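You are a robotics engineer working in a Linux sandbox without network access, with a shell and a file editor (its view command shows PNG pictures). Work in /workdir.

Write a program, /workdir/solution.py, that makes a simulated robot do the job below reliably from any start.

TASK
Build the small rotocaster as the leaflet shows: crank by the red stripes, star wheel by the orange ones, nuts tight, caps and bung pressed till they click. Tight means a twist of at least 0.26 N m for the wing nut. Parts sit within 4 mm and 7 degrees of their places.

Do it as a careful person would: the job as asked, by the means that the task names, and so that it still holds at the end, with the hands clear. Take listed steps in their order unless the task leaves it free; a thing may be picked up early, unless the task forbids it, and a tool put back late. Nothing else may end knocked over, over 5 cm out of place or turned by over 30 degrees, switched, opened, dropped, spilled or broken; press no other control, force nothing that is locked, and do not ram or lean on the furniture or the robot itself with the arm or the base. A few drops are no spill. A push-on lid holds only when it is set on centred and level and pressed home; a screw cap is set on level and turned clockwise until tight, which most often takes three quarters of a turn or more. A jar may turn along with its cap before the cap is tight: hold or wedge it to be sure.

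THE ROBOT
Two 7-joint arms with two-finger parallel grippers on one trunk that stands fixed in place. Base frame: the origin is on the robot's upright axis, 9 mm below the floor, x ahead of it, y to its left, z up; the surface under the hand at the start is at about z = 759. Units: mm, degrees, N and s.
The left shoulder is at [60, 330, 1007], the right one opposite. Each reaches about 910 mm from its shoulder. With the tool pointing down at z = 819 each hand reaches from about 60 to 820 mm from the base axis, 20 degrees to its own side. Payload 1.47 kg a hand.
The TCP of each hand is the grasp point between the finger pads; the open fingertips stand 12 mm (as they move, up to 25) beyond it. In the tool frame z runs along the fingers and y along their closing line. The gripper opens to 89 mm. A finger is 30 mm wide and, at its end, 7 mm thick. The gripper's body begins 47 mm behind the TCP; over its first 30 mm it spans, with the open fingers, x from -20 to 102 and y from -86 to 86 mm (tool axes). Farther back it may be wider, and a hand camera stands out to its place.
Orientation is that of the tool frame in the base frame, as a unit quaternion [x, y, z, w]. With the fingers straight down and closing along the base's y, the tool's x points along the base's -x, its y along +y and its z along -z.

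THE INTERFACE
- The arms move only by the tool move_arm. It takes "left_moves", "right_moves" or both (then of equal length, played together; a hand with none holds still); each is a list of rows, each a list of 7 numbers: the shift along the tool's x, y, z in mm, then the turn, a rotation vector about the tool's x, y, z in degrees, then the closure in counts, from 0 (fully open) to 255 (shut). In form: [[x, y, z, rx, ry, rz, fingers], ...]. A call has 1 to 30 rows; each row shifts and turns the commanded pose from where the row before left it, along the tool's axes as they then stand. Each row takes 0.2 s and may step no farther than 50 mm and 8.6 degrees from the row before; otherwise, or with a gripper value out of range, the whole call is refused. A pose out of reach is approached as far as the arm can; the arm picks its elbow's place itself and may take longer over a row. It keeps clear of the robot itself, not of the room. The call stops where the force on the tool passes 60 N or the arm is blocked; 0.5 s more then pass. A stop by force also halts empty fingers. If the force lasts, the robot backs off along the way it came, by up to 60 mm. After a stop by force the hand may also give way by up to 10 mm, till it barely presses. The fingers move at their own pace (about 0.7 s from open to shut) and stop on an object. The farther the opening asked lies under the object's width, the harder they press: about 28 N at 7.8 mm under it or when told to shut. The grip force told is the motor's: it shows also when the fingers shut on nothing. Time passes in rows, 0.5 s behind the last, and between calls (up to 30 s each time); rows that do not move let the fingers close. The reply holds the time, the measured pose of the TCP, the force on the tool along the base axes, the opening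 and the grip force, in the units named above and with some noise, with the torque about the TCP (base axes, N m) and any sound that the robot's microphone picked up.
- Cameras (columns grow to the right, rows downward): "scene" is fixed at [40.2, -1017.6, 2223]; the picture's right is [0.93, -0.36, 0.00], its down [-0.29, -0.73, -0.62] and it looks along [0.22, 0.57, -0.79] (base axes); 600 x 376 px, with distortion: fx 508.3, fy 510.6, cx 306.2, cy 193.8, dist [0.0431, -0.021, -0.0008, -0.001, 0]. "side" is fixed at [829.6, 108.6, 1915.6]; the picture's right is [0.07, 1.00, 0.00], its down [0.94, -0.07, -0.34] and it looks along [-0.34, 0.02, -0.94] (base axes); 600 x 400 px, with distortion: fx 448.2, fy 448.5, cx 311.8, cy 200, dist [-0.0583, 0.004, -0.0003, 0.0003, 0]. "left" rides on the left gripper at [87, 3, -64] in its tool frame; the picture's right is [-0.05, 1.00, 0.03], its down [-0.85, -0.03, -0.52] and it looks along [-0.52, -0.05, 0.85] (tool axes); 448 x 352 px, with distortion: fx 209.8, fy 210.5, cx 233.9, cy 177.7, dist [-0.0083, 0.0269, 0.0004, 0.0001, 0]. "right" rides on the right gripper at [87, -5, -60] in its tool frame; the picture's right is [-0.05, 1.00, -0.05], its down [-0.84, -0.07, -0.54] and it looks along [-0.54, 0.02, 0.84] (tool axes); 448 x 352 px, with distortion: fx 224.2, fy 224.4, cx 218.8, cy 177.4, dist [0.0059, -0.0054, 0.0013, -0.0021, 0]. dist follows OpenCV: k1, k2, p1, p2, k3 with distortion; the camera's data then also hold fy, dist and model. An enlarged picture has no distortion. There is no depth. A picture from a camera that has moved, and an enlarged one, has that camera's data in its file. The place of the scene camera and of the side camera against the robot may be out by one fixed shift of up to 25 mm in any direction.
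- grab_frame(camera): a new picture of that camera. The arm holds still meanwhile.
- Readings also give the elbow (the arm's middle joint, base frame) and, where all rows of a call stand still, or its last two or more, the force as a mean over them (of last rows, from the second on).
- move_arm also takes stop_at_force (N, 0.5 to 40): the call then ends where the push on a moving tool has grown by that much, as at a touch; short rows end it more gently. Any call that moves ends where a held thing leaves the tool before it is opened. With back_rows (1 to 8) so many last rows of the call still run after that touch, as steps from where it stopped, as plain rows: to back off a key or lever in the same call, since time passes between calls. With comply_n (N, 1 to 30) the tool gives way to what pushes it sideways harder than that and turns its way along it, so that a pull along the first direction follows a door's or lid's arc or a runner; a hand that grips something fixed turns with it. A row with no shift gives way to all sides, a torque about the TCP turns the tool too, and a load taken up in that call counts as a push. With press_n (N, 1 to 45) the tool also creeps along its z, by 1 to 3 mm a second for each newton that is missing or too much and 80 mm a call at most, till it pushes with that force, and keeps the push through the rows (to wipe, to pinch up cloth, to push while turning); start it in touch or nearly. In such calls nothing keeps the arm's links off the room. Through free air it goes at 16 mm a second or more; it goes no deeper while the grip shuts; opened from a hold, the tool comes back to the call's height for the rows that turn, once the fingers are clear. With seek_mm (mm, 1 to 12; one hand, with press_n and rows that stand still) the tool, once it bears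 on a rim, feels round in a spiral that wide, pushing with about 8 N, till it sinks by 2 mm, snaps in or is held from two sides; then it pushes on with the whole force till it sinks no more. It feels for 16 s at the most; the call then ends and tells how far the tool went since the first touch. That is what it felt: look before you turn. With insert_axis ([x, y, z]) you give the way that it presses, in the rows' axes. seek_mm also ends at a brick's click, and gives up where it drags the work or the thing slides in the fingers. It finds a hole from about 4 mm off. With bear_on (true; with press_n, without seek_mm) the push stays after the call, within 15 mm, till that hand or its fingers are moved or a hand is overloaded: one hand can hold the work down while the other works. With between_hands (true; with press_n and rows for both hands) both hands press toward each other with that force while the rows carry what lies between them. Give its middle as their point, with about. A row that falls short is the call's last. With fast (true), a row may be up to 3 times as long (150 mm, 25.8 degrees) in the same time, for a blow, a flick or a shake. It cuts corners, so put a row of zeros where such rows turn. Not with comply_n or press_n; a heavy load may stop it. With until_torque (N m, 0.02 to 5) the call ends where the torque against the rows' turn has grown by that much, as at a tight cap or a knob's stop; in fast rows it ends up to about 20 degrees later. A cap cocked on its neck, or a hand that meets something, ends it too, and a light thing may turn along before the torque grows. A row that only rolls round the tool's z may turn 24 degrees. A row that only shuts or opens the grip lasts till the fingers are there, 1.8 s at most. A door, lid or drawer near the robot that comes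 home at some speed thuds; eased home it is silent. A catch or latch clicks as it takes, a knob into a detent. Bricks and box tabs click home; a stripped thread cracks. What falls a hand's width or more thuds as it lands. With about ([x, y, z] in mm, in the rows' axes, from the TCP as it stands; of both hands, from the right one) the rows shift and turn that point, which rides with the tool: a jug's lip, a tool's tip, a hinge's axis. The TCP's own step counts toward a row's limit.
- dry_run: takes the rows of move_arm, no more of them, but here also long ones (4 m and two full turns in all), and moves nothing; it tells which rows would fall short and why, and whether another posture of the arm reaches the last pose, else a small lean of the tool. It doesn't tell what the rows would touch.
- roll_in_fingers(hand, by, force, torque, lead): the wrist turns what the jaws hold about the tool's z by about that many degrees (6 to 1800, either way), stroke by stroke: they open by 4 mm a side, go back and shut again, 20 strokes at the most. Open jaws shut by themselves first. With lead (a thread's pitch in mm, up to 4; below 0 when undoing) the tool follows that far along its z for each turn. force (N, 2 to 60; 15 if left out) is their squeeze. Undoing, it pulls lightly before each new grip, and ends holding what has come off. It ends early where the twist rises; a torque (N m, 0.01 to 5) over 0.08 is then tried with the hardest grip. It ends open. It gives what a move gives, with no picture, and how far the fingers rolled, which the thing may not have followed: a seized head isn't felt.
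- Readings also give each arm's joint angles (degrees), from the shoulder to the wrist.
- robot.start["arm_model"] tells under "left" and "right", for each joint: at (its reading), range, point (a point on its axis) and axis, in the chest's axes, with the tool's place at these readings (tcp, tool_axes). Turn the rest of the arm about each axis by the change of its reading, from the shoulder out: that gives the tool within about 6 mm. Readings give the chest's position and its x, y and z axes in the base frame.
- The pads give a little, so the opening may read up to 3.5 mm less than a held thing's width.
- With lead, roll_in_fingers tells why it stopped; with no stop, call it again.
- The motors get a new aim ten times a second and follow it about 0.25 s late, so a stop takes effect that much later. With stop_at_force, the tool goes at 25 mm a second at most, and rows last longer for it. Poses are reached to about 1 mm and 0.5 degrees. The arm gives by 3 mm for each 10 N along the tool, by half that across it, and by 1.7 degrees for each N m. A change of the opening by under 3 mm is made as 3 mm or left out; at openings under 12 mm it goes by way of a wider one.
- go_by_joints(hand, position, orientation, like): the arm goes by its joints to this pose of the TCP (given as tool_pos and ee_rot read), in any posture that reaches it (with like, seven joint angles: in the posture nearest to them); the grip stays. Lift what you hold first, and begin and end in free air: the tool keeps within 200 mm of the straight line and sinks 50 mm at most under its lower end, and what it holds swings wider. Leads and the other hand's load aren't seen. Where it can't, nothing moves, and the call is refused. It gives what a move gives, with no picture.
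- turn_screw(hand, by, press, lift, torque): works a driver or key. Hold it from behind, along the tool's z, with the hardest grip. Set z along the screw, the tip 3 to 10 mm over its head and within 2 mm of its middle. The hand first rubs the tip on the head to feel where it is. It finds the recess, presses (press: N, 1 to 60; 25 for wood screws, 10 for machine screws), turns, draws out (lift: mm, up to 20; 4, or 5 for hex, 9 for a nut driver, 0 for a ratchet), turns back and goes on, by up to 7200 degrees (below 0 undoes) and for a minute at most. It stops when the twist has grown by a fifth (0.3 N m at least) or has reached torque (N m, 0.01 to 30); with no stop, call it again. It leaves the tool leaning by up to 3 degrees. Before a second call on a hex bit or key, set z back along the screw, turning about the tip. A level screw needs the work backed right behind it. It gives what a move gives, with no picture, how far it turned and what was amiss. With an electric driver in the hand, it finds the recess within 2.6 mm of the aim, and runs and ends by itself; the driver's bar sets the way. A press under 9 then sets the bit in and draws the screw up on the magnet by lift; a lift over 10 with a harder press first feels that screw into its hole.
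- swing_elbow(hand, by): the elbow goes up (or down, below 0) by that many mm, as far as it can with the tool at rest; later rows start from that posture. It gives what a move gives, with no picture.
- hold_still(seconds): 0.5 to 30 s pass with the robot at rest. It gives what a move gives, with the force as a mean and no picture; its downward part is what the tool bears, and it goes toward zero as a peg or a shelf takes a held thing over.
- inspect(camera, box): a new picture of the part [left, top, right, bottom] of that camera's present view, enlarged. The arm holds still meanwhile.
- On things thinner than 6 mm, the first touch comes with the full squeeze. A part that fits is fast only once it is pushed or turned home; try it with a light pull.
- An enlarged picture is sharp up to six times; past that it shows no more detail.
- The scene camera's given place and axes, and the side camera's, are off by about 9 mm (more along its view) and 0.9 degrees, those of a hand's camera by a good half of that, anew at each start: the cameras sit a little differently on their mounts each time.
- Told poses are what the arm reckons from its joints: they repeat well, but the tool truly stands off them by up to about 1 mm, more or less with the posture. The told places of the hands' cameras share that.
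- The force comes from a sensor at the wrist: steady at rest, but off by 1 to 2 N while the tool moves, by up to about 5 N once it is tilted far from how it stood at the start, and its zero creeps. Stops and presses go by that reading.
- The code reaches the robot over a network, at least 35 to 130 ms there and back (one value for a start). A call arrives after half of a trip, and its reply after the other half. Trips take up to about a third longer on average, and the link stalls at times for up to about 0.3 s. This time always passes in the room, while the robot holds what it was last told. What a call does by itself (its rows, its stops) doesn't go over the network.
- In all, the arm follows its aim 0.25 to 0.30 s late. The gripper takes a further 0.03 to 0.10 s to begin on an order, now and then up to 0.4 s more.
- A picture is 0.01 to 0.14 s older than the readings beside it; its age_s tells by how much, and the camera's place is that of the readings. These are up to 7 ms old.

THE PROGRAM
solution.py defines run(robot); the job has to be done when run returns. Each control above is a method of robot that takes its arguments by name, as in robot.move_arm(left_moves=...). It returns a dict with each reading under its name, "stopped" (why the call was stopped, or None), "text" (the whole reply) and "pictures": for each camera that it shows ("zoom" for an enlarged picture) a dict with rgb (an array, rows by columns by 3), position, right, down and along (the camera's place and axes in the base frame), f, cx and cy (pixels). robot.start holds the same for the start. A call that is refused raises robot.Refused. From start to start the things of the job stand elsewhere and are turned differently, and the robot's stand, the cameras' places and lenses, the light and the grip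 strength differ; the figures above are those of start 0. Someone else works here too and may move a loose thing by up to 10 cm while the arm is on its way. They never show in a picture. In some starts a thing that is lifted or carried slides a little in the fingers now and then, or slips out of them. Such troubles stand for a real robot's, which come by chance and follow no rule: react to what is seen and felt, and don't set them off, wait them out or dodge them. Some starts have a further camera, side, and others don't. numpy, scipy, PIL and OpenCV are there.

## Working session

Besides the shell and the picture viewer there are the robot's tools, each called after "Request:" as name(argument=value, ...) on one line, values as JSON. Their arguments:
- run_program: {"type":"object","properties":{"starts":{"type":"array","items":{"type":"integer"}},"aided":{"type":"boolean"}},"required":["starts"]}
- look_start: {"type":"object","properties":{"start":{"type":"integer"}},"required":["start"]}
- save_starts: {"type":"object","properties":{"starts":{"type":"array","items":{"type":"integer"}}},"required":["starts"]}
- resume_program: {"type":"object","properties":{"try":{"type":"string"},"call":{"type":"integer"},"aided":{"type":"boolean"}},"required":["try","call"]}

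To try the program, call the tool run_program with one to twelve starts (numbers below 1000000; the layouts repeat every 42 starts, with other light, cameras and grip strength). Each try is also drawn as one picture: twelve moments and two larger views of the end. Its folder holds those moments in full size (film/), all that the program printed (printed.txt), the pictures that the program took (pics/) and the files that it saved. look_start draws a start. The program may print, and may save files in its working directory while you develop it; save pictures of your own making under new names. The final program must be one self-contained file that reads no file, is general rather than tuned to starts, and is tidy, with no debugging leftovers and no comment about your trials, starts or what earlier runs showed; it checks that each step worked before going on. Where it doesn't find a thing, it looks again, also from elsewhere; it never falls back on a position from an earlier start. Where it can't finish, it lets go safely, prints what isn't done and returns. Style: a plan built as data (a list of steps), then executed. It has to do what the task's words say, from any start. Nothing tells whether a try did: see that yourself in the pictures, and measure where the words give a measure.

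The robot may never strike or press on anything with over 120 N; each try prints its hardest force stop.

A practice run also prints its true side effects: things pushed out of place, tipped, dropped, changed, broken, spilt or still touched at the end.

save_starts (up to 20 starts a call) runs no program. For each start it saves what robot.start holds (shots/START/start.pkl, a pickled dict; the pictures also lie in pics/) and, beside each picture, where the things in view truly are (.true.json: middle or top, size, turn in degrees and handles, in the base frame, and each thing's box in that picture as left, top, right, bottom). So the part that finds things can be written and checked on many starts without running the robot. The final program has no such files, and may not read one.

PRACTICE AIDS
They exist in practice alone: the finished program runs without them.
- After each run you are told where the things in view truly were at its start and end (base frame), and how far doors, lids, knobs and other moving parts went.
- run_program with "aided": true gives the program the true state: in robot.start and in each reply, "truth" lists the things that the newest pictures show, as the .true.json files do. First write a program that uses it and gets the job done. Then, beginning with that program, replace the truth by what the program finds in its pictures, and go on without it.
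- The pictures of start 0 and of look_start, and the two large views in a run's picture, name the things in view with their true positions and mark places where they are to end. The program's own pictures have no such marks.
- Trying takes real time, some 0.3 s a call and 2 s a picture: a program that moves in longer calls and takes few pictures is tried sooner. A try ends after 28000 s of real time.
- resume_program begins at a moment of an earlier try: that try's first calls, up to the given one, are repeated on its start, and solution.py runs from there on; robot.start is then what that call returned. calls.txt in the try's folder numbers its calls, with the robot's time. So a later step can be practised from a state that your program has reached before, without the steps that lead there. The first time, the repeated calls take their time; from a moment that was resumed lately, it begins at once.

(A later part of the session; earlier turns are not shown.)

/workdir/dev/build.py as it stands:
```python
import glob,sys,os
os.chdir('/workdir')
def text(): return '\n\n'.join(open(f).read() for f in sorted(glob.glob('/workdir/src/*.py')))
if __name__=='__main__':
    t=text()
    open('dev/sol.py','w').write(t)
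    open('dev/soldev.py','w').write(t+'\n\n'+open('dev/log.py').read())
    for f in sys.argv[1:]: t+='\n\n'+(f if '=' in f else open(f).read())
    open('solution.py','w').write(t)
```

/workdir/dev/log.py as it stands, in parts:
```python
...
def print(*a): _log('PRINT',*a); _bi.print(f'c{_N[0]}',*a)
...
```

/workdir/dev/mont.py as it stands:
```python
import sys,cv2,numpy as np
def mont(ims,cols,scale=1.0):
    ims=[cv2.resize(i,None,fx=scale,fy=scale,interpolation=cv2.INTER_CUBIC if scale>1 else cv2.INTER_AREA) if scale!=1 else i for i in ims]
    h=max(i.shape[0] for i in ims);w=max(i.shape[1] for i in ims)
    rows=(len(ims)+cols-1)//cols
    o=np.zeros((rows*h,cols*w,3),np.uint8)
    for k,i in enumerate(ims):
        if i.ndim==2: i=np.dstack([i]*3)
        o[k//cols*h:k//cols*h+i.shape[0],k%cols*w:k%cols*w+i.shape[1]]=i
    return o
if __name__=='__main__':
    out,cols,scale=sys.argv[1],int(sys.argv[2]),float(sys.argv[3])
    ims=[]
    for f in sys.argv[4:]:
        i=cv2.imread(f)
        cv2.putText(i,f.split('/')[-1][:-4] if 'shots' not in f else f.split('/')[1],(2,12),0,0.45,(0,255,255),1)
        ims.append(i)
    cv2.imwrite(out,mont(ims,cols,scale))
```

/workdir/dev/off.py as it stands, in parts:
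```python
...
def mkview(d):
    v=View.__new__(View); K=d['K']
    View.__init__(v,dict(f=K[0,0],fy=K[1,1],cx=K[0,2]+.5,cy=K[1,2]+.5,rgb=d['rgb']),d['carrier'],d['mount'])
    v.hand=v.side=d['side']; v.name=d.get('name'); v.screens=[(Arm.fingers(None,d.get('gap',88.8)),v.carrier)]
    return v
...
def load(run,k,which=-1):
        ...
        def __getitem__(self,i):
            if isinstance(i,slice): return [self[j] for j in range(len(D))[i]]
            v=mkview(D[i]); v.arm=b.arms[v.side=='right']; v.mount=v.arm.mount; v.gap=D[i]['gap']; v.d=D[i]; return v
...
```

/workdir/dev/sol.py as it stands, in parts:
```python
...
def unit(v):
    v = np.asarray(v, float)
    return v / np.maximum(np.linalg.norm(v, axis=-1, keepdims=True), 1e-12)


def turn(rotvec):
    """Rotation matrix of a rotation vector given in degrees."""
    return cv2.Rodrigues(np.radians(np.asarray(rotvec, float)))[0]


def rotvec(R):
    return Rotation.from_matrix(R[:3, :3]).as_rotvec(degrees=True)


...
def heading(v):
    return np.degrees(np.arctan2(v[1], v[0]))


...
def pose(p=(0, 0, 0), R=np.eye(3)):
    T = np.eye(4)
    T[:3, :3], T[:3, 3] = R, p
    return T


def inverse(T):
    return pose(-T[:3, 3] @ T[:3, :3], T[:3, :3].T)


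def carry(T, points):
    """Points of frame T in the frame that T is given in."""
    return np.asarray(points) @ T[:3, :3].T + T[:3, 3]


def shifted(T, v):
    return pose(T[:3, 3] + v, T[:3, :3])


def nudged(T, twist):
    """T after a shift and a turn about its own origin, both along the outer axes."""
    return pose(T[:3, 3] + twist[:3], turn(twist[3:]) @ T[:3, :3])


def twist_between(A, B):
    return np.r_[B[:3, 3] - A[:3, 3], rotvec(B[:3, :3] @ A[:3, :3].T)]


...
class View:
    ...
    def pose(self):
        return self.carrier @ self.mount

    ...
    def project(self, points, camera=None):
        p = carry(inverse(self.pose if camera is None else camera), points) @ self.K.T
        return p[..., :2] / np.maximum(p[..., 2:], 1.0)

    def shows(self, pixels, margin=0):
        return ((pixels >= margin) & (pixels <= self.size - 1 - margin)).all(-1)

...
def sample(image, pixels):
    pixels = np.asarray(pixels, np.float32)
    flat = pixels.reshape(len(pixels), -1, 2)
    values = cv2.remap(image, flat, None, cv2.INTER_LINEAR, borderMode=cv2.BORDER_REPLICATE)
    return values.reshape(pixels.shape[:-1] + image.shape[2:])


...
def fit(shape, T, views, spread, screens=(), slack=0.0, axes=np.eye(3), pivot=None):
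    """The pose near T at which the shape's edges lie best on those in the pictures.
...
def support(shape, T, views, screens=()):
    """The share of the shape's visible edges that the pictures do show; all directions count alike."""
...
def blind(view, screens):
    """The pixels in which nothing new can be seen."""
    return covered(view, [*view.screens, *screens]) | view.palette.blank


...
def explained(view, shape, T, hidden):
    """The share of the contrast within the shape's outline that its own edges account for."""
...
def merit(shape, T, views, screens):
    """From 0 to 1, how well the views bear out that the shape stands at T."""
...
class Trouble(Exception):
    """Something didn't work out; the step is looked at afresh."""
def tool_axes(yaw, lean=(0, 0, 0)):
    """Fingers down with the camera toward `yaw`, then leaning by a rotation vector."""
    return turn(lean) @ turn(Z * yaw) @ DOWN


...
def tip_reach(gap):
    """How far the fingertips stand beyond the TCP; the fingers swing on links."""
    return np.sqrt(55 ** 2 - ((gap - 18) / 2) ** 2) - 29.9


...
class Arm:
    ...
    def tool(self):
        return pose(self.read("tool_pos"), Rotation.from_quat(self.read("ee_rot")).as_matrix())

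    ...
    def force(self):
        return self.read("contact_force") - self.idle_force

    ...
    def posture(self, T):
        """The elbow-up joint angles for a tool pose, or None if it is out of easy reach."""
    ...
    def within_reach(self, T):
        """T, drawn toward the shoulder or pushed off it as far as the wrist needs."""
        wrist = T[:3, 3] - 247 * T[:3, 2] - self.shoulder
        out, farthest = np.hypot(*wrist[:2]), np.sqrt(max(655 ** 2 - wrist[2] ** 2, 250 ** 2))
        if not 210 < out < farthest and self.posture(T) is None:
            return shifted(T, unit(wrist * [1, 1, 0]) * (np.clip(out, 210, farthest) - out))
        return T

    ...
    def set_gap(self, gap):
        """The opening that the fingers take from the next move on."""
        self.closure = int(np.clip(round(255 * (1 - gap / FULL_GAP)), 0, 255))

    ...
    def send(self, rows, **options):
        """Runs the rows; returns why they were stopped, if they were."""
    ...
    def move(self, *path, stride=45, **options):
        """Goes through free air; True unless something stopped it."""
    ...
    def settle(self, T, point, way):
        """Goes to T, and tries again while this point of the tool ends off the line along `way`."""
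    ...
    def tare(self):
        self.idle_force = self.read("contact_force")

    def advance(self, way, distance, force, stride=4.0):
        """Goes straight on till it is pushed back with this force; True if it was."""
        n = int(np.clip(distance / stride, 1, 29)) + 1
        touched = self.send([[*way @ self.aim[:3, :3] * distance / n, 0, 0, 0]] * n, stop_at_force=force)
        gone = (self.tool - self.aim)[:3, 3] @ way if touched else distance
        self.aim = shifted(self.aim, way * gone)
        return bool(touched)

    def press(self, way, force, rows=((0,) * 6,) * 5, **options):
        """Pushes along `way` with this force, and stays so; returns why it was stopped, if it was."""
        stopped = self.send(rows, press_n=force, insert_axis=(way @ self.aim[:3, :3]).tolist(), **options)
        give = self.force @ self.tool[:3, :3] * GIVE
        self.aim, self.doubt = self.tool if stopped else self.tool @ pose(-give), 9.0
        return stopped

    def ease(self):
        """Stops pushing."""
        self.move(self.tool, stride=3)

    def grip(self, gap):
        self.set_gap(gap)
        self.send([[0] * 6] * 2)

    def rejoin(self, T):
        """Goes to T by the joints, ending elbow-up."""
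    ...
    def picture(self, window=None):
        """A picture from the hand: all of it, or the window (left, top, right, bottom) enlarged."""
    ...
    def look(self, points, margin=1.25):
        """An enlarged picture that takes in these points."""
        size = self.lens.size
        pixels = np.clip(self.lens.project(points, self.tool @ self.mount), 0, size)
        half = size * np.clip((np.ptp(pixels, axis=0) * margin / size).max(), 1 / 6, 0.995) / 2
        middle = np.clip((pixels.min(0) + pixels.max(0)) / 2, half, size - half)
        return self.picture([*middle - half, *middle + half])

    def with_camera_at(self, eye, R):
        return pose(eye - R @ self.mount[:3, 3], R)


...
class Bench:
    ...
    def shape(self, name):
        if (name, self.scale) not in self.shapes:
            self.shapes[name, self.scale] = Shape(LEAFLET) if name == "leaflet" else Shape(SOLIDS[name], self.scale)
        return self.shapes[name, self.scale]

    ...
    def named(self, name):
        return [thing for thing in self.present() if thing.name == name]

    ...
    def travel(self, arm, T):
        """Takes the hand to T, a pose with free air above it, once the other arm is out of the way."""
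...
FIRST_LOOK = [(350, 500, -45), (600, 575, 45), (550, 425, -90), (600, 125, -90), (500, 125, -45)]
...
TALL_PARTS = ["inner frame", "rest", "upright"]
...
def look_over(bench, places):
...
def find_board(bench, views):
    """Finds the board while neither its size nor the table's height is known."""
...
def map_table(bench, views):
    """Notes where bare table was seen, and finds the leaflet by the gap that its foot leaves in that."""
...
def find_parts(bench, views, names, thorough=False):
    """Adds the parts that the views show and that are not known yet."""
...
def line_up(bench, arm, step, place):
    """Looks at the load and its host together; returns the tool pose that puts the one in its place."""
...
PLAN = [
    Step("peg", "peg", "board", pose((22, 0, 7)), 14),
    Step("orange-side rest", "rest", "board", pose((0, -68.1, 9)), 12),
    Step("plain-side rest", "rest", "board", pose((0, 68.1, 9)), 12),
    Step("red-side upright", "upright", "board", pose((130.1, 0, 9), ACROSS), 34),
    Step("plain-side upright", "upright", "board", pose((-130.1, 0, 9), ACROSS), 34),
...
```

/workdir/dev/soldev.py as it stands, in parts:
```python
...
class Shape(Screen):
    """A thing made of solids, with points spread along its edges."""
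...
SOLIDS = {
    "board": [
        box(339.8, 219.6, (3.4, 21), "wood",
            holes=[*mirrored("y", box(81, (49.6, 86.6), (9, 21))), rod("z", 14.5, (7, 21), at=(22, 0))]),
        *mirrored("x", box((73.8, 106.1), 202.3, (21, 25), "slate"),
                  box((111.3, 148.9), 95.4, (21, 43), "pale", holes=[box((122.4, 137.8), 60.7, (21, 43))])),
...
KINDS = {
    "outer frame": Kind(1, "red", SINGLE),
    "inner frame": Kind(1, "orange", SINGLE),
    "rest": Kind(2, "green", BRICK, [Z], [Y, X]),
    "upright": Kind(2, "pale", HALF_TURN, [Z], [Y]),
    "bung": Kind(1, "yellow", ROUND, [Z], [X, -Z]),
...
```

```bash
cd /workdir && cat > dev/x1.py <<'E'
def carry_out(b, step):
    if PLAN.index(step)<_AT[0]: return True
    arm=b.active; thing=arm.load; host=thing.host; place=thing.place
    def pull():
        fs=[]
        for _ in range(5):
            arm.send([[*(Z*1.5)@arm.aim[:3,:3],0,0,0]]*2+[[0]*6]*2); arm.aim=shifted(arm.aim,Z*3); fs.append((round(arm.tool[2,3],1),round(arm.force[2],1)))
        return fs
    print('first pull',pull(),arm.heard)
    def peck(tag,pl,off=(0,0,0),slow=False):
        T=host.pose@pl@inverse(arm.hold)
        if np.linalg.norm(twist_between(arm.aim,T)[[0,1,3,4,5]])>12:
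            b.travel(arm,shifted(T,Z*60)); arm.move(shifted(T,Z*16))
        home=shifted(line_up(b,arm,step,pl),host.pose[:3,:3]@np.array(off,float))
        arm.settle(shifted(home,Z*12),arm.hold[:3,3],-Z); arm.tare(); arm.heard=''
        if slow:
            arm.advance(-Z,7,2,1); t=arm.advance(-Z,9,1.5,0.3)
        else: t=arm.advance(-Z,17,3,1.5)
        z0=arm.tool[2,3]-home[2,3]
        arm.press(-Z,6); z1=arm.tool[2,3]-home[2,3]
        arm.ease(); p=pull()
        print(tag,off,t,round(z0,2),round(z1,2),round(home[2,3],2),arm.heard,[f for _,f in p])
        arm.move(shifted(home,Z*16))
    peck('same slow',place,slow=True)
    peck('y+',place,(0,1.5,0)); peck('y-',place,(0,-1.5,0))
    H=pose(R=turn(Z*180))
    for tag,pl in (('flipped',place@H),('other',H@place),('other flipped',H@place@H)):
        if arm.posture(host.pose@pl@inverse(arm.hold)) is not None: peck(tag,pl)
        else: print(tag,'no reach')
    raise RuntimeError('done')
E
python3 dev/build.py dev/log.py dev/x1.py "RESUME=('015_start1',457)"
```

```text
(no output)
```

Request:
resume_program(try="015_start1", call=457)

```text
start 1: the program ran to its end; ended at 920 s after 88 calls; force stops 0; side effects: rc stand cap0 is still touched; picture: runs/016_start1/film.png
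truly, at the start (base frame, mm): caster base board middle [493.0, 49.0, 780.0], turned -176.0 degrees; upright middle [761.0, -223.0, 842.0], turned 167.0 degrees; frame rest middle [283.0, 529.0, 821.0], turned -141.0 degrees; upright middle [747.0, -286.0, 842.0], turned 167.0 degrees; frame rest middle [384.0, 608.0, 821.0], turned 81.0 degrees; striker peg middle [276.0, -259.0, 782.0], turned -90.0 degrees; outer frame middle [629.0, 454.0, 772.0], turned -178.0 degrees; inner frame middle [355.0, 375.0, 794.0], turned 16.0 degrees; star wheel middle [733.0, -350.0, 800.0], turned 77.0 degrees; crank middle [433.0, -187.0, 767.0], turned -134.0 degrees; lower mould half middle [478.0, -514.0, 772.0], turned 158.0 degrees; upper mould half middle [659.0, -547.0, 769.0], turned 8.0 degrees; clamp batten middle [371.0, -364.0, 763.0], turned -169.0 degrees; black bearing cap middle [562.0, -234.0, 768.0], turned -59.0 degrees; black bearing cap middle [335.0, -277.0, 765.0], turned 166.0 degrees; blue bearing cap middle [627.0, -267.0, 765.0], turned -7.0 degrees
truly, at the end (base frame, mm): caster base board middle [494.0, 49.0, 780.0], turned -176.0 degrees; upright middle [633.0, 57.0, 843.0], turned -86.0 degrees; frame rest middle [498.0, -24.0, 831.0], turned 4.0 degrees; upright middle [354.0, 40.0, 843.0], turned -86.0 degrees; frame rest middle [489.0, 122.0, 831.0], turned -176.0 degrees; striker peg middle [471.0, 47.0, 790.0], turned 95.0 degrees; outer frame middle [483.0, 48.0, 910.0], turned -176.0 degrees; inner frame middle [494.0, 61.0, 932.0], turned -176.0 degrees; star wheel middle [733.0, -350.0, 800.0], turned 77.0 degrees; crank middle [433.0, -187.0, 767.0], turned -134.0 degrees; lower mould half middle [478.0, -514.0, 772.0], turned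 158.0 degrees; upper mould half middle [659.0, -547.0, 769.0], turned 8.0 degrees; clamp batten middle [371.0, -364.0, 763.0], turned -169.0 degrees; black bearing cap middle [499.0, -36.0, 936.0], turned -176.0 degrees; black bearing cap middle [335.0, -277.0, 765.0], turned 166.0 degrees; blue bearing cap middle [353.0, 40.0, 922.0], turned 93.0 degrees
c462 first pull [(np.float64(939.8), np.float64(-0.1)), (np.float64(942.6), np.float64(-0.1)), (np.float64(945.2), np.float64(-0.2)), (np.float64(948.5), np.float64(-0.2)), (np.float64(951.3), np.float64(-0.2))] 
c474 same slow (0, 0, 0) True 0.29 0.19 938.51  [np.float64(0.7), np.float64(0.0), np.float64(-0.2), np.float64(-0.1), np.float64(-0.1)]
c488 y+ (0, 1.5, 0) True 0.67 0.67 938.13  [np.float64(0.9), np.float64(-0.1), np.float64(0.0), np.float64(0.1), np.float64(0.0)]
c499 y- (0, -1.5, 0) True 0.95 0.85 937.95  [np.float64(0.5), np.float64(-0.3), np.float64(-0.3), np.float64(-0.3), np.float64(-0.4)]
c513 flipped (0, 0, 0) True 0.46 0.26 938.24  [np.float64(0.6), np.float64(-0.1), np.float64(-0.1), np.float64(-0.2), np.float64(-0.2)]
c527 other (0, 0, 0) True -0.39 -0.59 938.69  [np.float64(0.2), np.float64(0.2), np.float64(0.1), np.float64(-0.1), np.float64(0.2)]
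c544 other flipped (0, 0, 0) True 0.43 0.33 938.37  [np.float64(0.1), np.float64(0.0), np.float64(-0.1), np.float64(-0.1), np.float64(-0.4)]
c545 ry: _run(_Robot(robot,start))
         ~~~~^^^^^^^^^^^^^^^^^^^^^
  File "solution.py", line 2034, in run
    while undone and carry_out(bench, undone[0]):
                     ~~~~~~~~~^^^^^^^^^^^^^^^^^^
  File "solution.py", line 2197, in carry_out
    raise RuntimeError('done')
RuntimeError: done

c545 real 591 cpu 2 pics 6
```

```bash
cd /workdir && cat > dev/x2.py <<'E'
def survey(bench):
    for arm in bench.arms:
        arm.move(shifted(arm.aim, Z * max(1080 - arm.aim[2, 3], 1)))
        arm.rejoin(arm.parking)
    views = look_over(bench, FIRST_LOOK)
    find_board(bench, views); map_table(bench, views); find_parts(bench, views, TALL_PARTS)
    leaf=bench.named('leaflet')[0]; up=unit([135,0,290]); arm=bench.active
    P=leaf.pose@pose((0,207,0),np.column_stack([-Y,up,np.cross(-Y,up)]))
    mid=carry(P,[207,160,0])
    R=turn(Z*heading(leaf.pose[:3,0]))@tool_axes(180,Y*-20)
    T=arm.within_reach(arm.with_camera_at(mid-380*R@arm.mount[:3,2],R))
    arm.set_gap(88); bench.travel(arm,T); arm.grip(88)
    vs=[arm.picture()]
    for u in (0,138,276):
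        for v in (0,107,213):
            vs.append(arm.look(carry(P,[[u+a,v+b,0] for a in(0,138) for b in (0,107)]),1.1))
    k=3; uu,vv=np.meshgrid(np.arange(-20*k,434*k)/k,np.arange(340*k,-20*k,-1)/k); pts=carry(P,np.dstack([uu,vv,0*uu])); im=np.zeros(uu.shape+(3,))
    for v in vs:
        px=v.project(pts); ok=v.shows(px,1); im[ok]=sample(v.rgb,px)[ok]
    cv2.imwrite('leaf_flat.png',im[...,::-1].clip(0,255).astype(np.uint8)); print(leaf.pose[:3,3],heading(leaf.pose[:3,0]),T[:3,3])
    raise Trouble('done')
PLAN=[]
E
python3 dev/build.py dev/log.py dev/x2.py
```

```text
(no output)
```

Request:
run_program(starts=[1,4])

```text
start 1: the program ran to its end; ended at 73 s after 41 calls; force stops 0; side effects: none; picture: runs/017_start1/film.png
truly, at the start (base frame, mm): caster base board middle [493.0, 49.0, 780.0], turned -176.0 degrees; upright middle [761.0, -223.0, 842.0], turned 167.0 degrees; frame rest middle [283.0, 529.0, 821.0], turned -141.0 degrees; upright middle [747.0, -286.0, 842.0], turned 167.0 degrees; frame rest middle [384.0, 608.0, 821.0], turned 81.0 degrees; striker peg middle [276.0, -259.0, 782.0], turned -90.0 degrees; outer frame middle [629.0, 454.0, 772.0], turned -178.0 degrees; inner frame middle [355.0, 375.0, 794.0], turned 16.0 degrees; star wheel middle [733.0, -350.0, 800.0], turned 77.0 degrees; crank middle [433.0, -187.0, 767.0], turned -134.0 degrees; lower mould half middle [478.0, -514.0, 772.0], turned 158.0 degrees; upper mould half middle [659.0, -547.0, 769.0], turned 8.0 degrees; clamp batten middle [371.0, -364.0, 763.0], turned -169.0 degrees; black bearing cap middle [562.0, -234.0, 768.0], turned -59.0 degrees; black bearing cap middle [335.0, -277.0, 765.0], turned 166.0 degrees; blue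 bearing cap middle [627.0, -267.0, 765.0], turned -7.0 degrees
truly, at the end (base frame, mm): caster base board middle [493.0, 49.0, 780.0], turned -176.0 degrees; upright middle [761.0, -223.0, 842.0], turned 167.0 degrees; frame rest middle [283.0, 529.0, 821.0], turned -141.0 degrees; upright middle [747.0, -286.0, 842.0], turned 167.0 degrees; frame rest middle [384.0, 608.0, 821.0], turned 81.0 degrees; striker peg middle [276.0, -259.0, 782.0], turned -90.0 degrees; outer frame middle [629.0, 454.0, 772.0], turned -178.0 degrees; inner frame middle [355.0, 375.0, 794.0], turned 16.0 degrees; star wheel middle [733.0, -350.0, 800.0], turned 77.0 degrees; crank middle [433.0, -187.0, 767.0], turned -134.0 degrees; lower mould half middle [478.0, -514.0, 772.0], turned 158.0 degrees; upper mould half middle [659.0, -547.0, 769.0], turned 8.0 degrees; clamp batten middle [371.0, -364.0, 763.0], turned -169.0 degrees; black bearing cap middle [562.0, -234.0, 768.0], turned -59.0 degrees; black bearing cap middle [335.0, -277.0, 765.0], turned 166.0 degrees; blue bearing cap middle [627.0, -267.0, 765.0], turned -7.0 degrees
c41 [751.24  95.52 763.07] -2.13498790225612 [ 564.13   35.88 1116.34]
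c41 done
c41 The rotocaster is built.
c41 real 54 cpu 11 pics 20

start 4: the program ran to its end; ended at 75 s after 41 calls; force stops 0; side effects: none; picture: runs/017_start4/film.png
truly, at the start (base frame, mm): caster base board middle [530.0, 176.0, 776.0], turned -177.0 degrees; upright middle [733.0, -143.0, 832.0], turned -169.0 degrees; frame rest middle [372.0, 546.0, 813.0], turned -62.0 degrees; upright middle [744.0, -200.0, 832.0], turned -169.0 degrees; frame rest middle [392.0, 630.0, 813.0], turned -41.0 degrees; striker peg middle [831.0, -396.0, 778.0], turned 99.0 degrees; outer frame middle [794.0, 514.0, 769.0], turned -67.0 degrees; inner frame middle [401.0, 373.0, 789.0], turned -88.0 degrees; star wheel middle [646.0, -322.0, 776.0], turned 107.0 degrees; crank middle [442.0, -497.0, 764.0], turned 144.0 degrees; lower mould half middle [751.0, -38.0, 768.0], turned -21.0 degrees; upper mould half middle [402.0, -307.0, 766.0], turned 131.0 degrees; clamp batten middle [462.0, -114.0, 760.0], turned 53.0 degrees; blue bearing cap middle [358.0, -115.0, 762.0], turned -105.0 degrees; blue bearing cap middle [467.0, -212.0, 762.0], turned -138.0 degrees; black bearing cap middle [651.0, -62.0, 762.0], turned 137.0 degrees
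truly, at the end (base frame, mm): caster base board middle [530.0, 176.0, 776.0], turned -177.0 degrees; upright middle [733.0, -143.0, 832.0], turned -169.0 degrees; frame rest middle [372.0, 546.0, 813.0], turned -62.0 degrees; upright middle [744.0, -200.0, 832.0], turned -169.0 degrees; frame rest middle [392.0, 630.0, 813.0], turned -41.0 degrees; striker peg middle [831.0, -396.0, 778.0], turned 99.0 degrees; outer frame middle [794.0, 514.0, 769.0], turned -67.0 degrees; inner frame middle [401.0, 373.0, 789.0], turned -88.0 degrees; star wheel middle [646.0, -322.0, 776.0], turned 107.0 degrees; crank middle [442.0, -497.0, 764.0], turned 144.0 degrees; lower mould half middle [751.0, -38.0, 768.0], turned -21.0 degrees; upper mould half middle [402.0, -307.0, 766.0], turned 131.0 degrees; clamp batten middle [462.0, -114.0, 760.0], turned 53.0 degrees; blue bearing cap middle [358.0, -115.0, 762.0], turned -105.0 degrees; blue bearing cap middle [467.0, -212.0, 762.0], turned -138.0 degrees; black bearing cap middle [651.0, -62.0, 762.0], turned 137.0 degrees
c41 [815.89 138.61 740.47] 0.12183854350298687 [ 561.04   38.86 1120.63]
c41 done
c41 The rotocaster is built.
c41 real 57 cpu 12 pics 20
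```

View /workdir/runs/017_start1/leaf_flat.png

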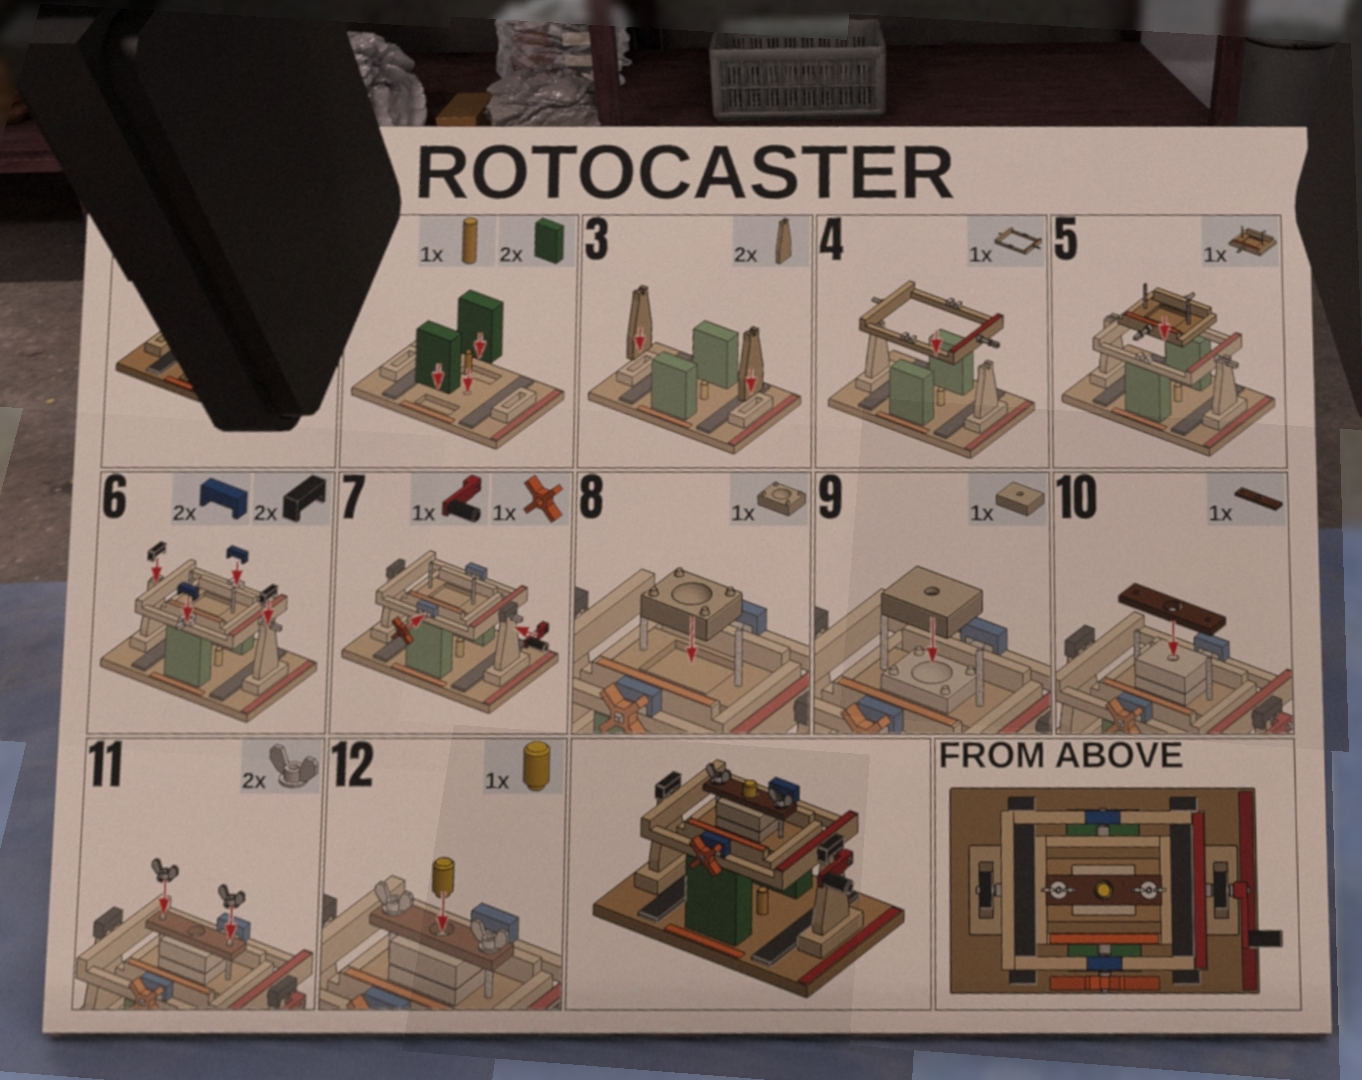

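View /workdir/runs/017_start4/leaf_flat.png

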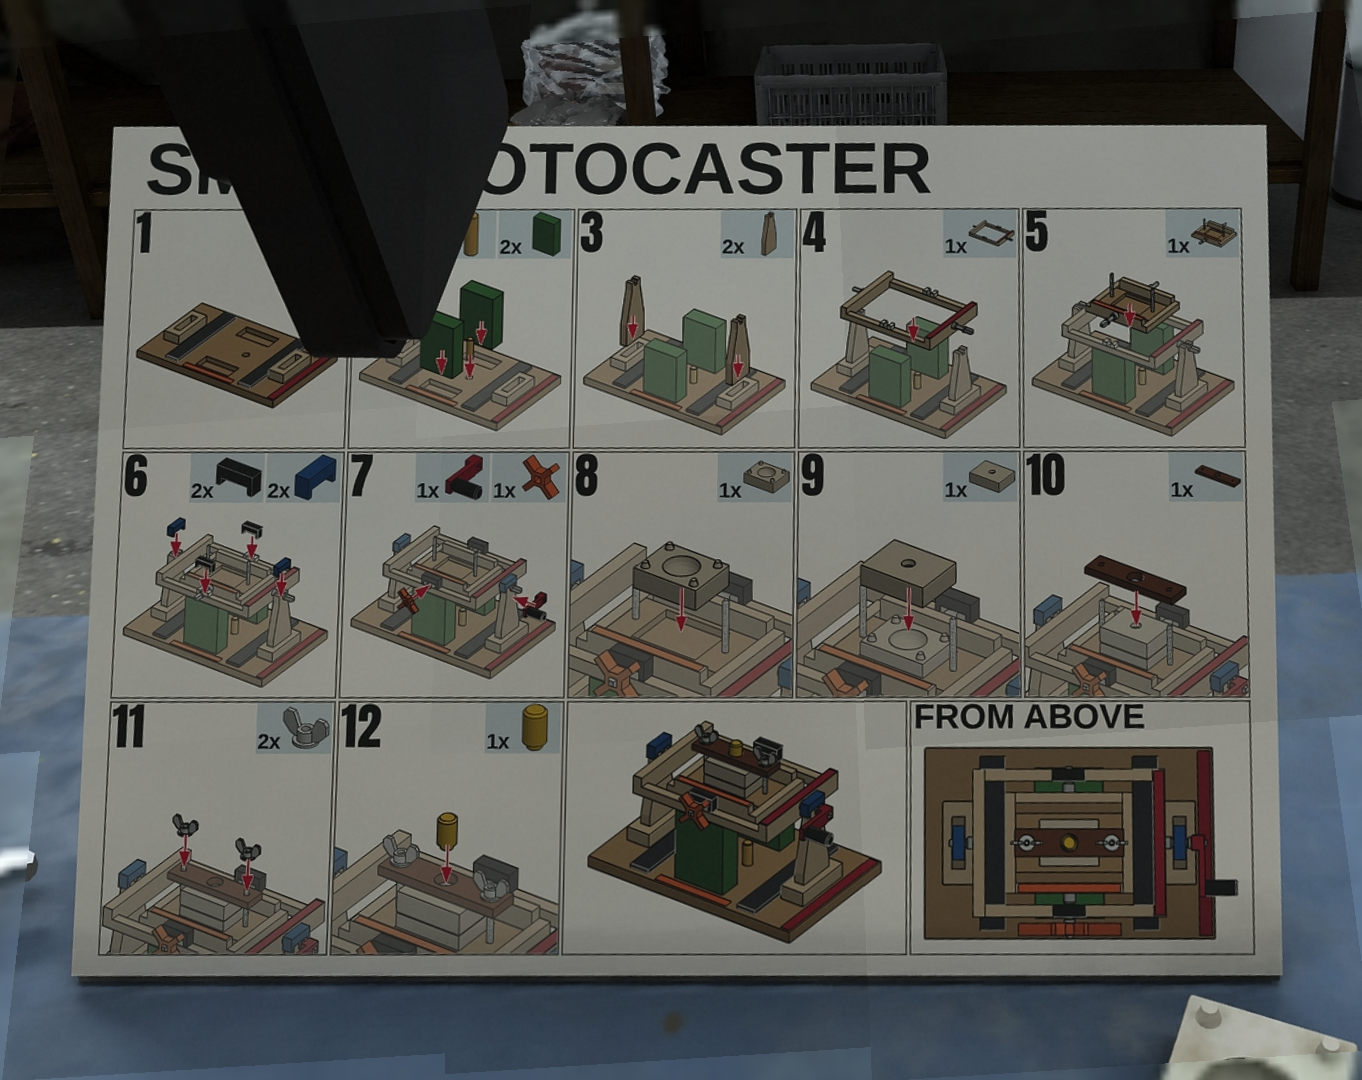

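```bash
cd /workdir; python3 - <<'E'
import pickle
s=pickle.load(open('/workdir/shots/1/start.pkl','rb')); print(s['arm_model']['left']['range'],s['arm_model']['right']['range'])
E
grep -m4 "allow a turn" runs/015_start1/texts.txt; grep -m2 "joint angles" runs/015_start1/texts.txt; grep -n -A28 "STATE first wing" runs/012_start4/log.txt | cut -c1-210 | tail -22
cat > dev/tmp.py <<'E'
from off import *
import sol
def trials(b,V,i):
    v=V[i]; d=v.d; name,T0,U=d['fits'][0]; arm=v.arm; sh=b.shape(name); tool=v.carrier
    screens=[(b.shape(n),T) for n,T in d['things'] if not (n==name)]
    pads, hidden = tool @ pose(Z * (tip_reach(v.gap) - 6)), blind(v, [])
    within=inverse(pads)@T0; out=[]
    def trial(slide, swing, spread, slack):
        T = nudged(pads, [0, 0, -slide, *tool[:3, 1] * swing]) @ within
        T = fit(sh, T, [v], spread, screens, slack, tool[:3, :3], pads[:3, 3])
        moved, borne = (T @ inverse(within) - pads)[:3, 3], support(sh, T, [v], screens)
        return f"{borne:.2f}/{explained(v, sh, T, hidden):.2f} {(moved@tool[:3,:3])[[0,2]].round(1)} {rotvec(T@inverse(T0))@tool[:3,1]:.0f}"
    mv=(U @ inverse(within) - pads)[:3, 3]
    if np.linalg.norm(mv)>2.2 or np.linalg.norm(rotvec(U@inverse(T0)))>4.5:
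        print(i+1,name,'|',trial(0,0,[0.8, 0.5, 0.4, 0.2, 0.5, 0.2], 2),'|',trial(1, 0, [1, 0.5, 2, 0.3, 4, 0.3], 6),'| CH',f"{support(sh,U,[v],screens):.2f}/{explained(v,sh,U,hidden):.2f}",(mv@tool[:3,:3])[[0,2]].round(1),round(rotvec(U@inverse(T0))@tool[:3,1]))
for run,k in [(14,0),(14,1),(14,3),(15,0),(15,1),(15,3)]:
    try: b,V=load(run,k)
    except Exception as e: print(run,k,e); continue
    print('==',run,k)
    for i in range(len(V)):
        d=list.__getitem__(V,i)
        if d['hold'] is not None and d['fits'] and np.allclose(d['fits'][0][1],d['carrier']@d['hold']): trials(b,V,i)
E
cd dev && python3 tmp.py
```

```text
[[-175.0, 175.0], [-116.0, 118.0], [-175.0, 175.0], [-3.0, 181.0], [-175.0, 175.0], [-95.0, 178.0], [-175.0, 175.0]] [[-175.0, 175.0], [-116.0, 118.0], [-175.0, 175.0], [-3.0, 181.0], [-175.0, 175.0], [-95.0, 178.0], [-175.0, 175.0]]
left joints allow a turn about the tool's z of: [30.0, -330.0]
right joints allow a turn about the tool's z of: [360.0, -90.0]
left joints allow a turn about the tool's z of: [190.0, -300.0]
left joints allow a turn about the tool's z of: [240.0, -160.0]
left_joint angles: [50.1, -14.0, -22.1, 111.8, -5.2, 81.2, -150.6]
right_joint angles: [63.1, -36.6, -36.6, 127.6, -21.1, 83.7, -145.2]
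64-[307s c471 p19]    fit wing nut [ 0.26 -0.09  0.08] [-0.03  1.01 -0.01] sup 0.62
65-[307s c471 p19]    fit inner frame [ 1.27  0.61 -0.39] [0.02 0.   0.27] sup 0.94
66-[310s c473 p19]    move l {'stop_at_force': 4} -> stopped in row 3 (left hand): the force on the tool changed by as much as was asked; the commanded pose now li  [480.6 165.2 983.9] F [-0.6  0.9  0.3] M [-0.
67-[310s c473 p19] LEFT 8.13 of 8.74
68-[314s c474 p19]    move l {'press_n': 4} ->   [480.3 165.2 983.8] F [0.3 0.5 3. ] M [-0.15 -0.07  0.  ] g 3.2
69-[316s c475 p19] pressed 4 left 8.03
70-[316s c475 p19] == STATE nut on
71-[320s c476 p19]    move l {'press_n': 4, 'until_torque': 0.3, 'about': [2.557843650653922, -0.16239818277497875, 38.53440922653772]} ->   [483.  168.6 983.4] F [0.1 1.7 4. ] M [-0.1  -0.14  0.01] g 3.2
72-[320s c476 p19]   left 7.63 [190.0, -150.0]
73-[324s c477 p19]    move l {'press_n': 4, 'until_torque': 0.3, 'about': [2.9259331159754822, 0.2922589784260481, 38.4732988150472]} ->   [485.5 165.7 982.8] F [0.5 1.1 3.1] M [-0.07 -0.1   0.01] g 3.2
74-[324s c477 p19]   left 7.03 [100.0, -240.0]
75-[331s c482 p19] regrip 3.2 [-0.28  0.69  0.29]
76-[338s c483 p19]    move l {'press_n': 4, 'until_torque': 0.3, 'about': [4.398342060887842, 0.6969702119097008, 35.09775731880541]} ->   [483.5 169.3 977.8] F [-0.1  1.2  2.7] M [-0.12 -0.05  0.01] g 3.2
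77-[338s c483 p19]   left 2.03 [190.0, -150.0]
78-[344s c484 p19]    move l {'press_n': 4, 'until_torque': 0.3, 'about': [3.7726307417944156, 1.2246324958916261, 32.96722618316892]} ->   [484.5 163.1 976.7] F [-1.7 -2.   4.8] M [-0.17  0.02  0.04] g 3.2
79-[344s c484 p19]   left 0.93 [100.0, -240.0]
80-[348s c489 p19] regrip 0.0 [-0.34  0.76  0.3 ]
81-[351s c490 p19]    move l {'press_n': 4, 'until_torque': 0.3, 'about': [3.3156249280135057, -0.22130800670925055, 29.184624248698583]} ->   [481.  168.6 970.2] F [-0.1  0.1  4.4] M [-0.15 -0.1   0.02] g 0.0
82-[351s c490 p19]   left -5.57 [190.0, -150.0]
83-[356s c491 p19]    move l {'press_n': 4, 'until_torque': 0.3, 'about': [3.13337148815188, -0.24573935505389954, 25.119035432124292]} ->   [484.  165.9 969.9] F [-0.1 -0.2  3.5] M [-0.13 -0.1   0.01] g 0.0
84-[356s c491 p19]   left -5.87 [100.0, -240.0]
85-[362s c496 p19] regrip 5.6 [-0.43  0.37  0.18]
== 14 0
== 14 1
== 14 3
== 15 0
48 upright | 0.78/0.75 [-0.1 -0. ] 0 | 0.85/0.78 [-0.1  5.4] 3 | CH 0.85/0.78 [-0.1  5.4] 3
== 15 1
40 rest | 0.79/0.90 [0.2 0.1] -0 | 0.80/0.90 [0.2 0.2] -0 | CH 0.92/0.90 [0.1 2.4] 0
52 upright | 0.84/0.88 [-0.4  0.1] 0 | 0.91/0.88 [-0.2  2.6] -0 | CH 0.91/0.88 [-0.2  2.6] 0
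53 upright | 0.71/0.83 [0.2 0.1] 0 | 0.79/0.87 [-0.1  3.9] 1 | CH 0.79/0.87 [-0.1  3.9] 1
81 blue cap | 0.76/0.95 [-0.8  0.5] -0 | 0.78/0.96 [-1.2  1. ] -1 | CH 0.79/0.97 [-1.6  1.4] -1
83 blue cap | 0.71/0.95 [-0.3  0.3] -1 | 0.73/0.93 [-0.7  0.6] -2 | CH 0.84/0.96 [-3.3  8.6] 12
113 black cap | 0.28/0.35 [1.7 0.4] -0 | 0.51/0.86 [0.4 4.7] 8 | CH 0.52/0.88 [1.8 3.7] 11
143 black cap | 0.61/0.72 [ 0.4 -0.5] 0 | 0.73/0.73 [ 2.2 -1.9] 1 | CH 0.76/0.99 [ 2.  -1.9] 7
== 15 3
47 upright | 0.80/0.70 [ 0.2 -0.1] 0 | 0.90/0.74 [0.4 3.8] 2 | CH 0.90/0.80 [1.2 6.8] 2
56 upright | 0.76/0.81 [-1.2 -0.1] -0 | 0.88/0.83 [-1.3  6.5] 2 | CH 0.88/0.83 [-1.3  6.5] 2
```

```bash
cd /workdir/dev && cat > tmp.py <<'E'
from off import *
import soldev
res={}; SH={}
for run,k in [(11,4),(12,4),(14,0),(15,0),(15,1),(15,3)]:
    D,S=pickle.load(open(f'/workdir/runs/{run:03d}_start{k}/data.pkl','rb')); sc=S[-1]['scale']
    for d in D:
        for name,T0,U in d.get('fits',[])[:1]:
            if name not in KINDS or len(res.get(name,[]))>=14: continue
            v=mkview(d); v.mount=d['cal']; row=[]
            for bev in (0.0,0.15,0.3,0.45):
                soldev.BEVEL=bev
                if (name,sc,bev) not in SH: SH[name,sc,bev]=Shape(SOLIDS[name],sc)
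                sh=SH[name,sc,bev]; scr=[]
                if 'things' in d:
                    for n,T in d['things']:
                        if n!=name and n in SOLIDS:
                            if (n,sc,0) not in SH: SH[n,sc,0]=Shape(SOLIDS[n],sc)
                            scr.append((SH[n,sc,0],T))
                P=T0 if d.get('hold') is not None and np.linalg.norm((U-T0)[:3,3])>2.5 else U
                T=fit(sh,P,[v],[.5,.5,.2,.2,.2,.5],scr,1.5); row.append(support(sh,T,[v],scr))
            if max(row)>0.6: res.setdefault(name,[]).append(row)
for n,r in res.items(): print(n,len(r),np.mean(r,0))
E
sed -i 's/(n,sc,0)/(n,sc,-1)/; s/SH\[n,sc,0\]/SH[n,sc,-1]/g' tmp.py; python3 tmp.py
```

```text
blue cap 14 [0.84 0.88 0.82 0.71]
black cap 14 [0.78 0.83 0.8  0.65]
crank 4 [0.66 0.72 0.78 0.71]
star wheel 3 [0.82 0.85 0.76 0.67]
lower mould 4 [0.9  0.94 0.92 0.85]
upper mould 4 [0.94 0.95 0.94 0.91]
batten 4 [0.89 0.9  0.89 0.84]
wing nut 3 [0.72 0.71 0.71 0.67]
bung 2 [0.87 0.85 0.79 0.7 ]
peg 12 [0.93 0.9  0.77 0.71]
rest 14 [0.83 0.84 0.88 0.88]
upright 14 [0.79 0.81 0.78 0.75]
outer frame 14 [0.78 0.81 0.79 0.73]
inner frame 14 [0.78 0.79 0.77 0.73]
```

```bash
cd /workdir/dev && cat > tmp.py <<'E'
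from off import *
res={}; SH={}
for run,k in [(11,4),(12,4),(14,0),(14,3),(15,0),(15,1),(15,3)]:
    D,S=pickle.load(open(f'/workdir/runs/{run:03d}_start{k}/data.pkl','rb')); sc=S[-1]['scale']
    def shp(n):
        if (n,sc) not in SH: SH[n,sc]=Shape(SOLIDS[n],sc)
        return SH[n,sc]
    for i,d in enumerate(D):
        if d.get('hold') is None and len(d.get('fits',[]))==1 and d.get('gap',50)>10:
            name,T0,U=d['fits'][0]
            if name not in KINDS: continue
            v=mkview(d); v.mount=d['cal']; sh=shp(name)
            scr=[(shp(n),T) for n,T in d.get('things',[]) if n in SOLIDS and np.abs(T-T0).max()>1e-3]
            res.setdefault(name,[]).append(f"{k}p{i+1}:{100*support(sh,U,[v],scr):.0f}/{100*merit(sh,U,[v],scr):.0f}")
for n,r in res.items(): print(n,*r[-14:])
E
python3 tmp.py
```

```text
blue cap 4p1:91/80 4p2:96/21 4p5:95/77 4p6:95/75 1p76:28/1 1p80:88/77 1p87:78/69 1p89:91/79
black cap 4p7:91/66 4p8:81/6 4p11:93/69 4p12:92/0 1p99:91/76 1p109:53/9 1p112:55/44 1p128:47/40 1p132:91/61 1p140:89/54 1p209:50/33 1p210:51/38 1p211:50/29 1p212:50/34
crank 4p13:73/51 4p14:50/0 4p17:85/61
star wheel 4p18:85/51 4p19:87/0 4p22:43/14
lower mould 4p1:96/82 4p2:91/0 4p5:96/78
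upper mould 4p6:95/81 4p7:85/0 4p10:96/76
batten 4p11:93/74 4p12:86/0 4p15:91/68
wing nut 4p16:82/64 4p20:43/7
bung 4p21:81/52 4p22:72/18
peg 0p25:90/74 1p25:91/79 3p25:84/73
rest 0p31:65/63 0p38:64/62 1p31:65/68 1p37:59/63 3p31:76/74 3p37:74/61
upright 0p44:87/66 0p50:72/51 1p49:77/61 1p58:80/60 3p43:85/65 3p52:88/66
outer frame 0p56:85/23 1p64:82/42 1p105:82/0 1p145:85/0 1p146:65/0 3p58:82/30
inner frame 0p63:76/63 0p64:77/64 0p65:77/64 0p66:76/64 0p67:76/63 0p68:77/64 1p70:79/57 3p64:70/62 3p65:72/63 3p66:72/63 3p67:71/63 3p68:71/62 3p69:73/63 3p70:73/64
```

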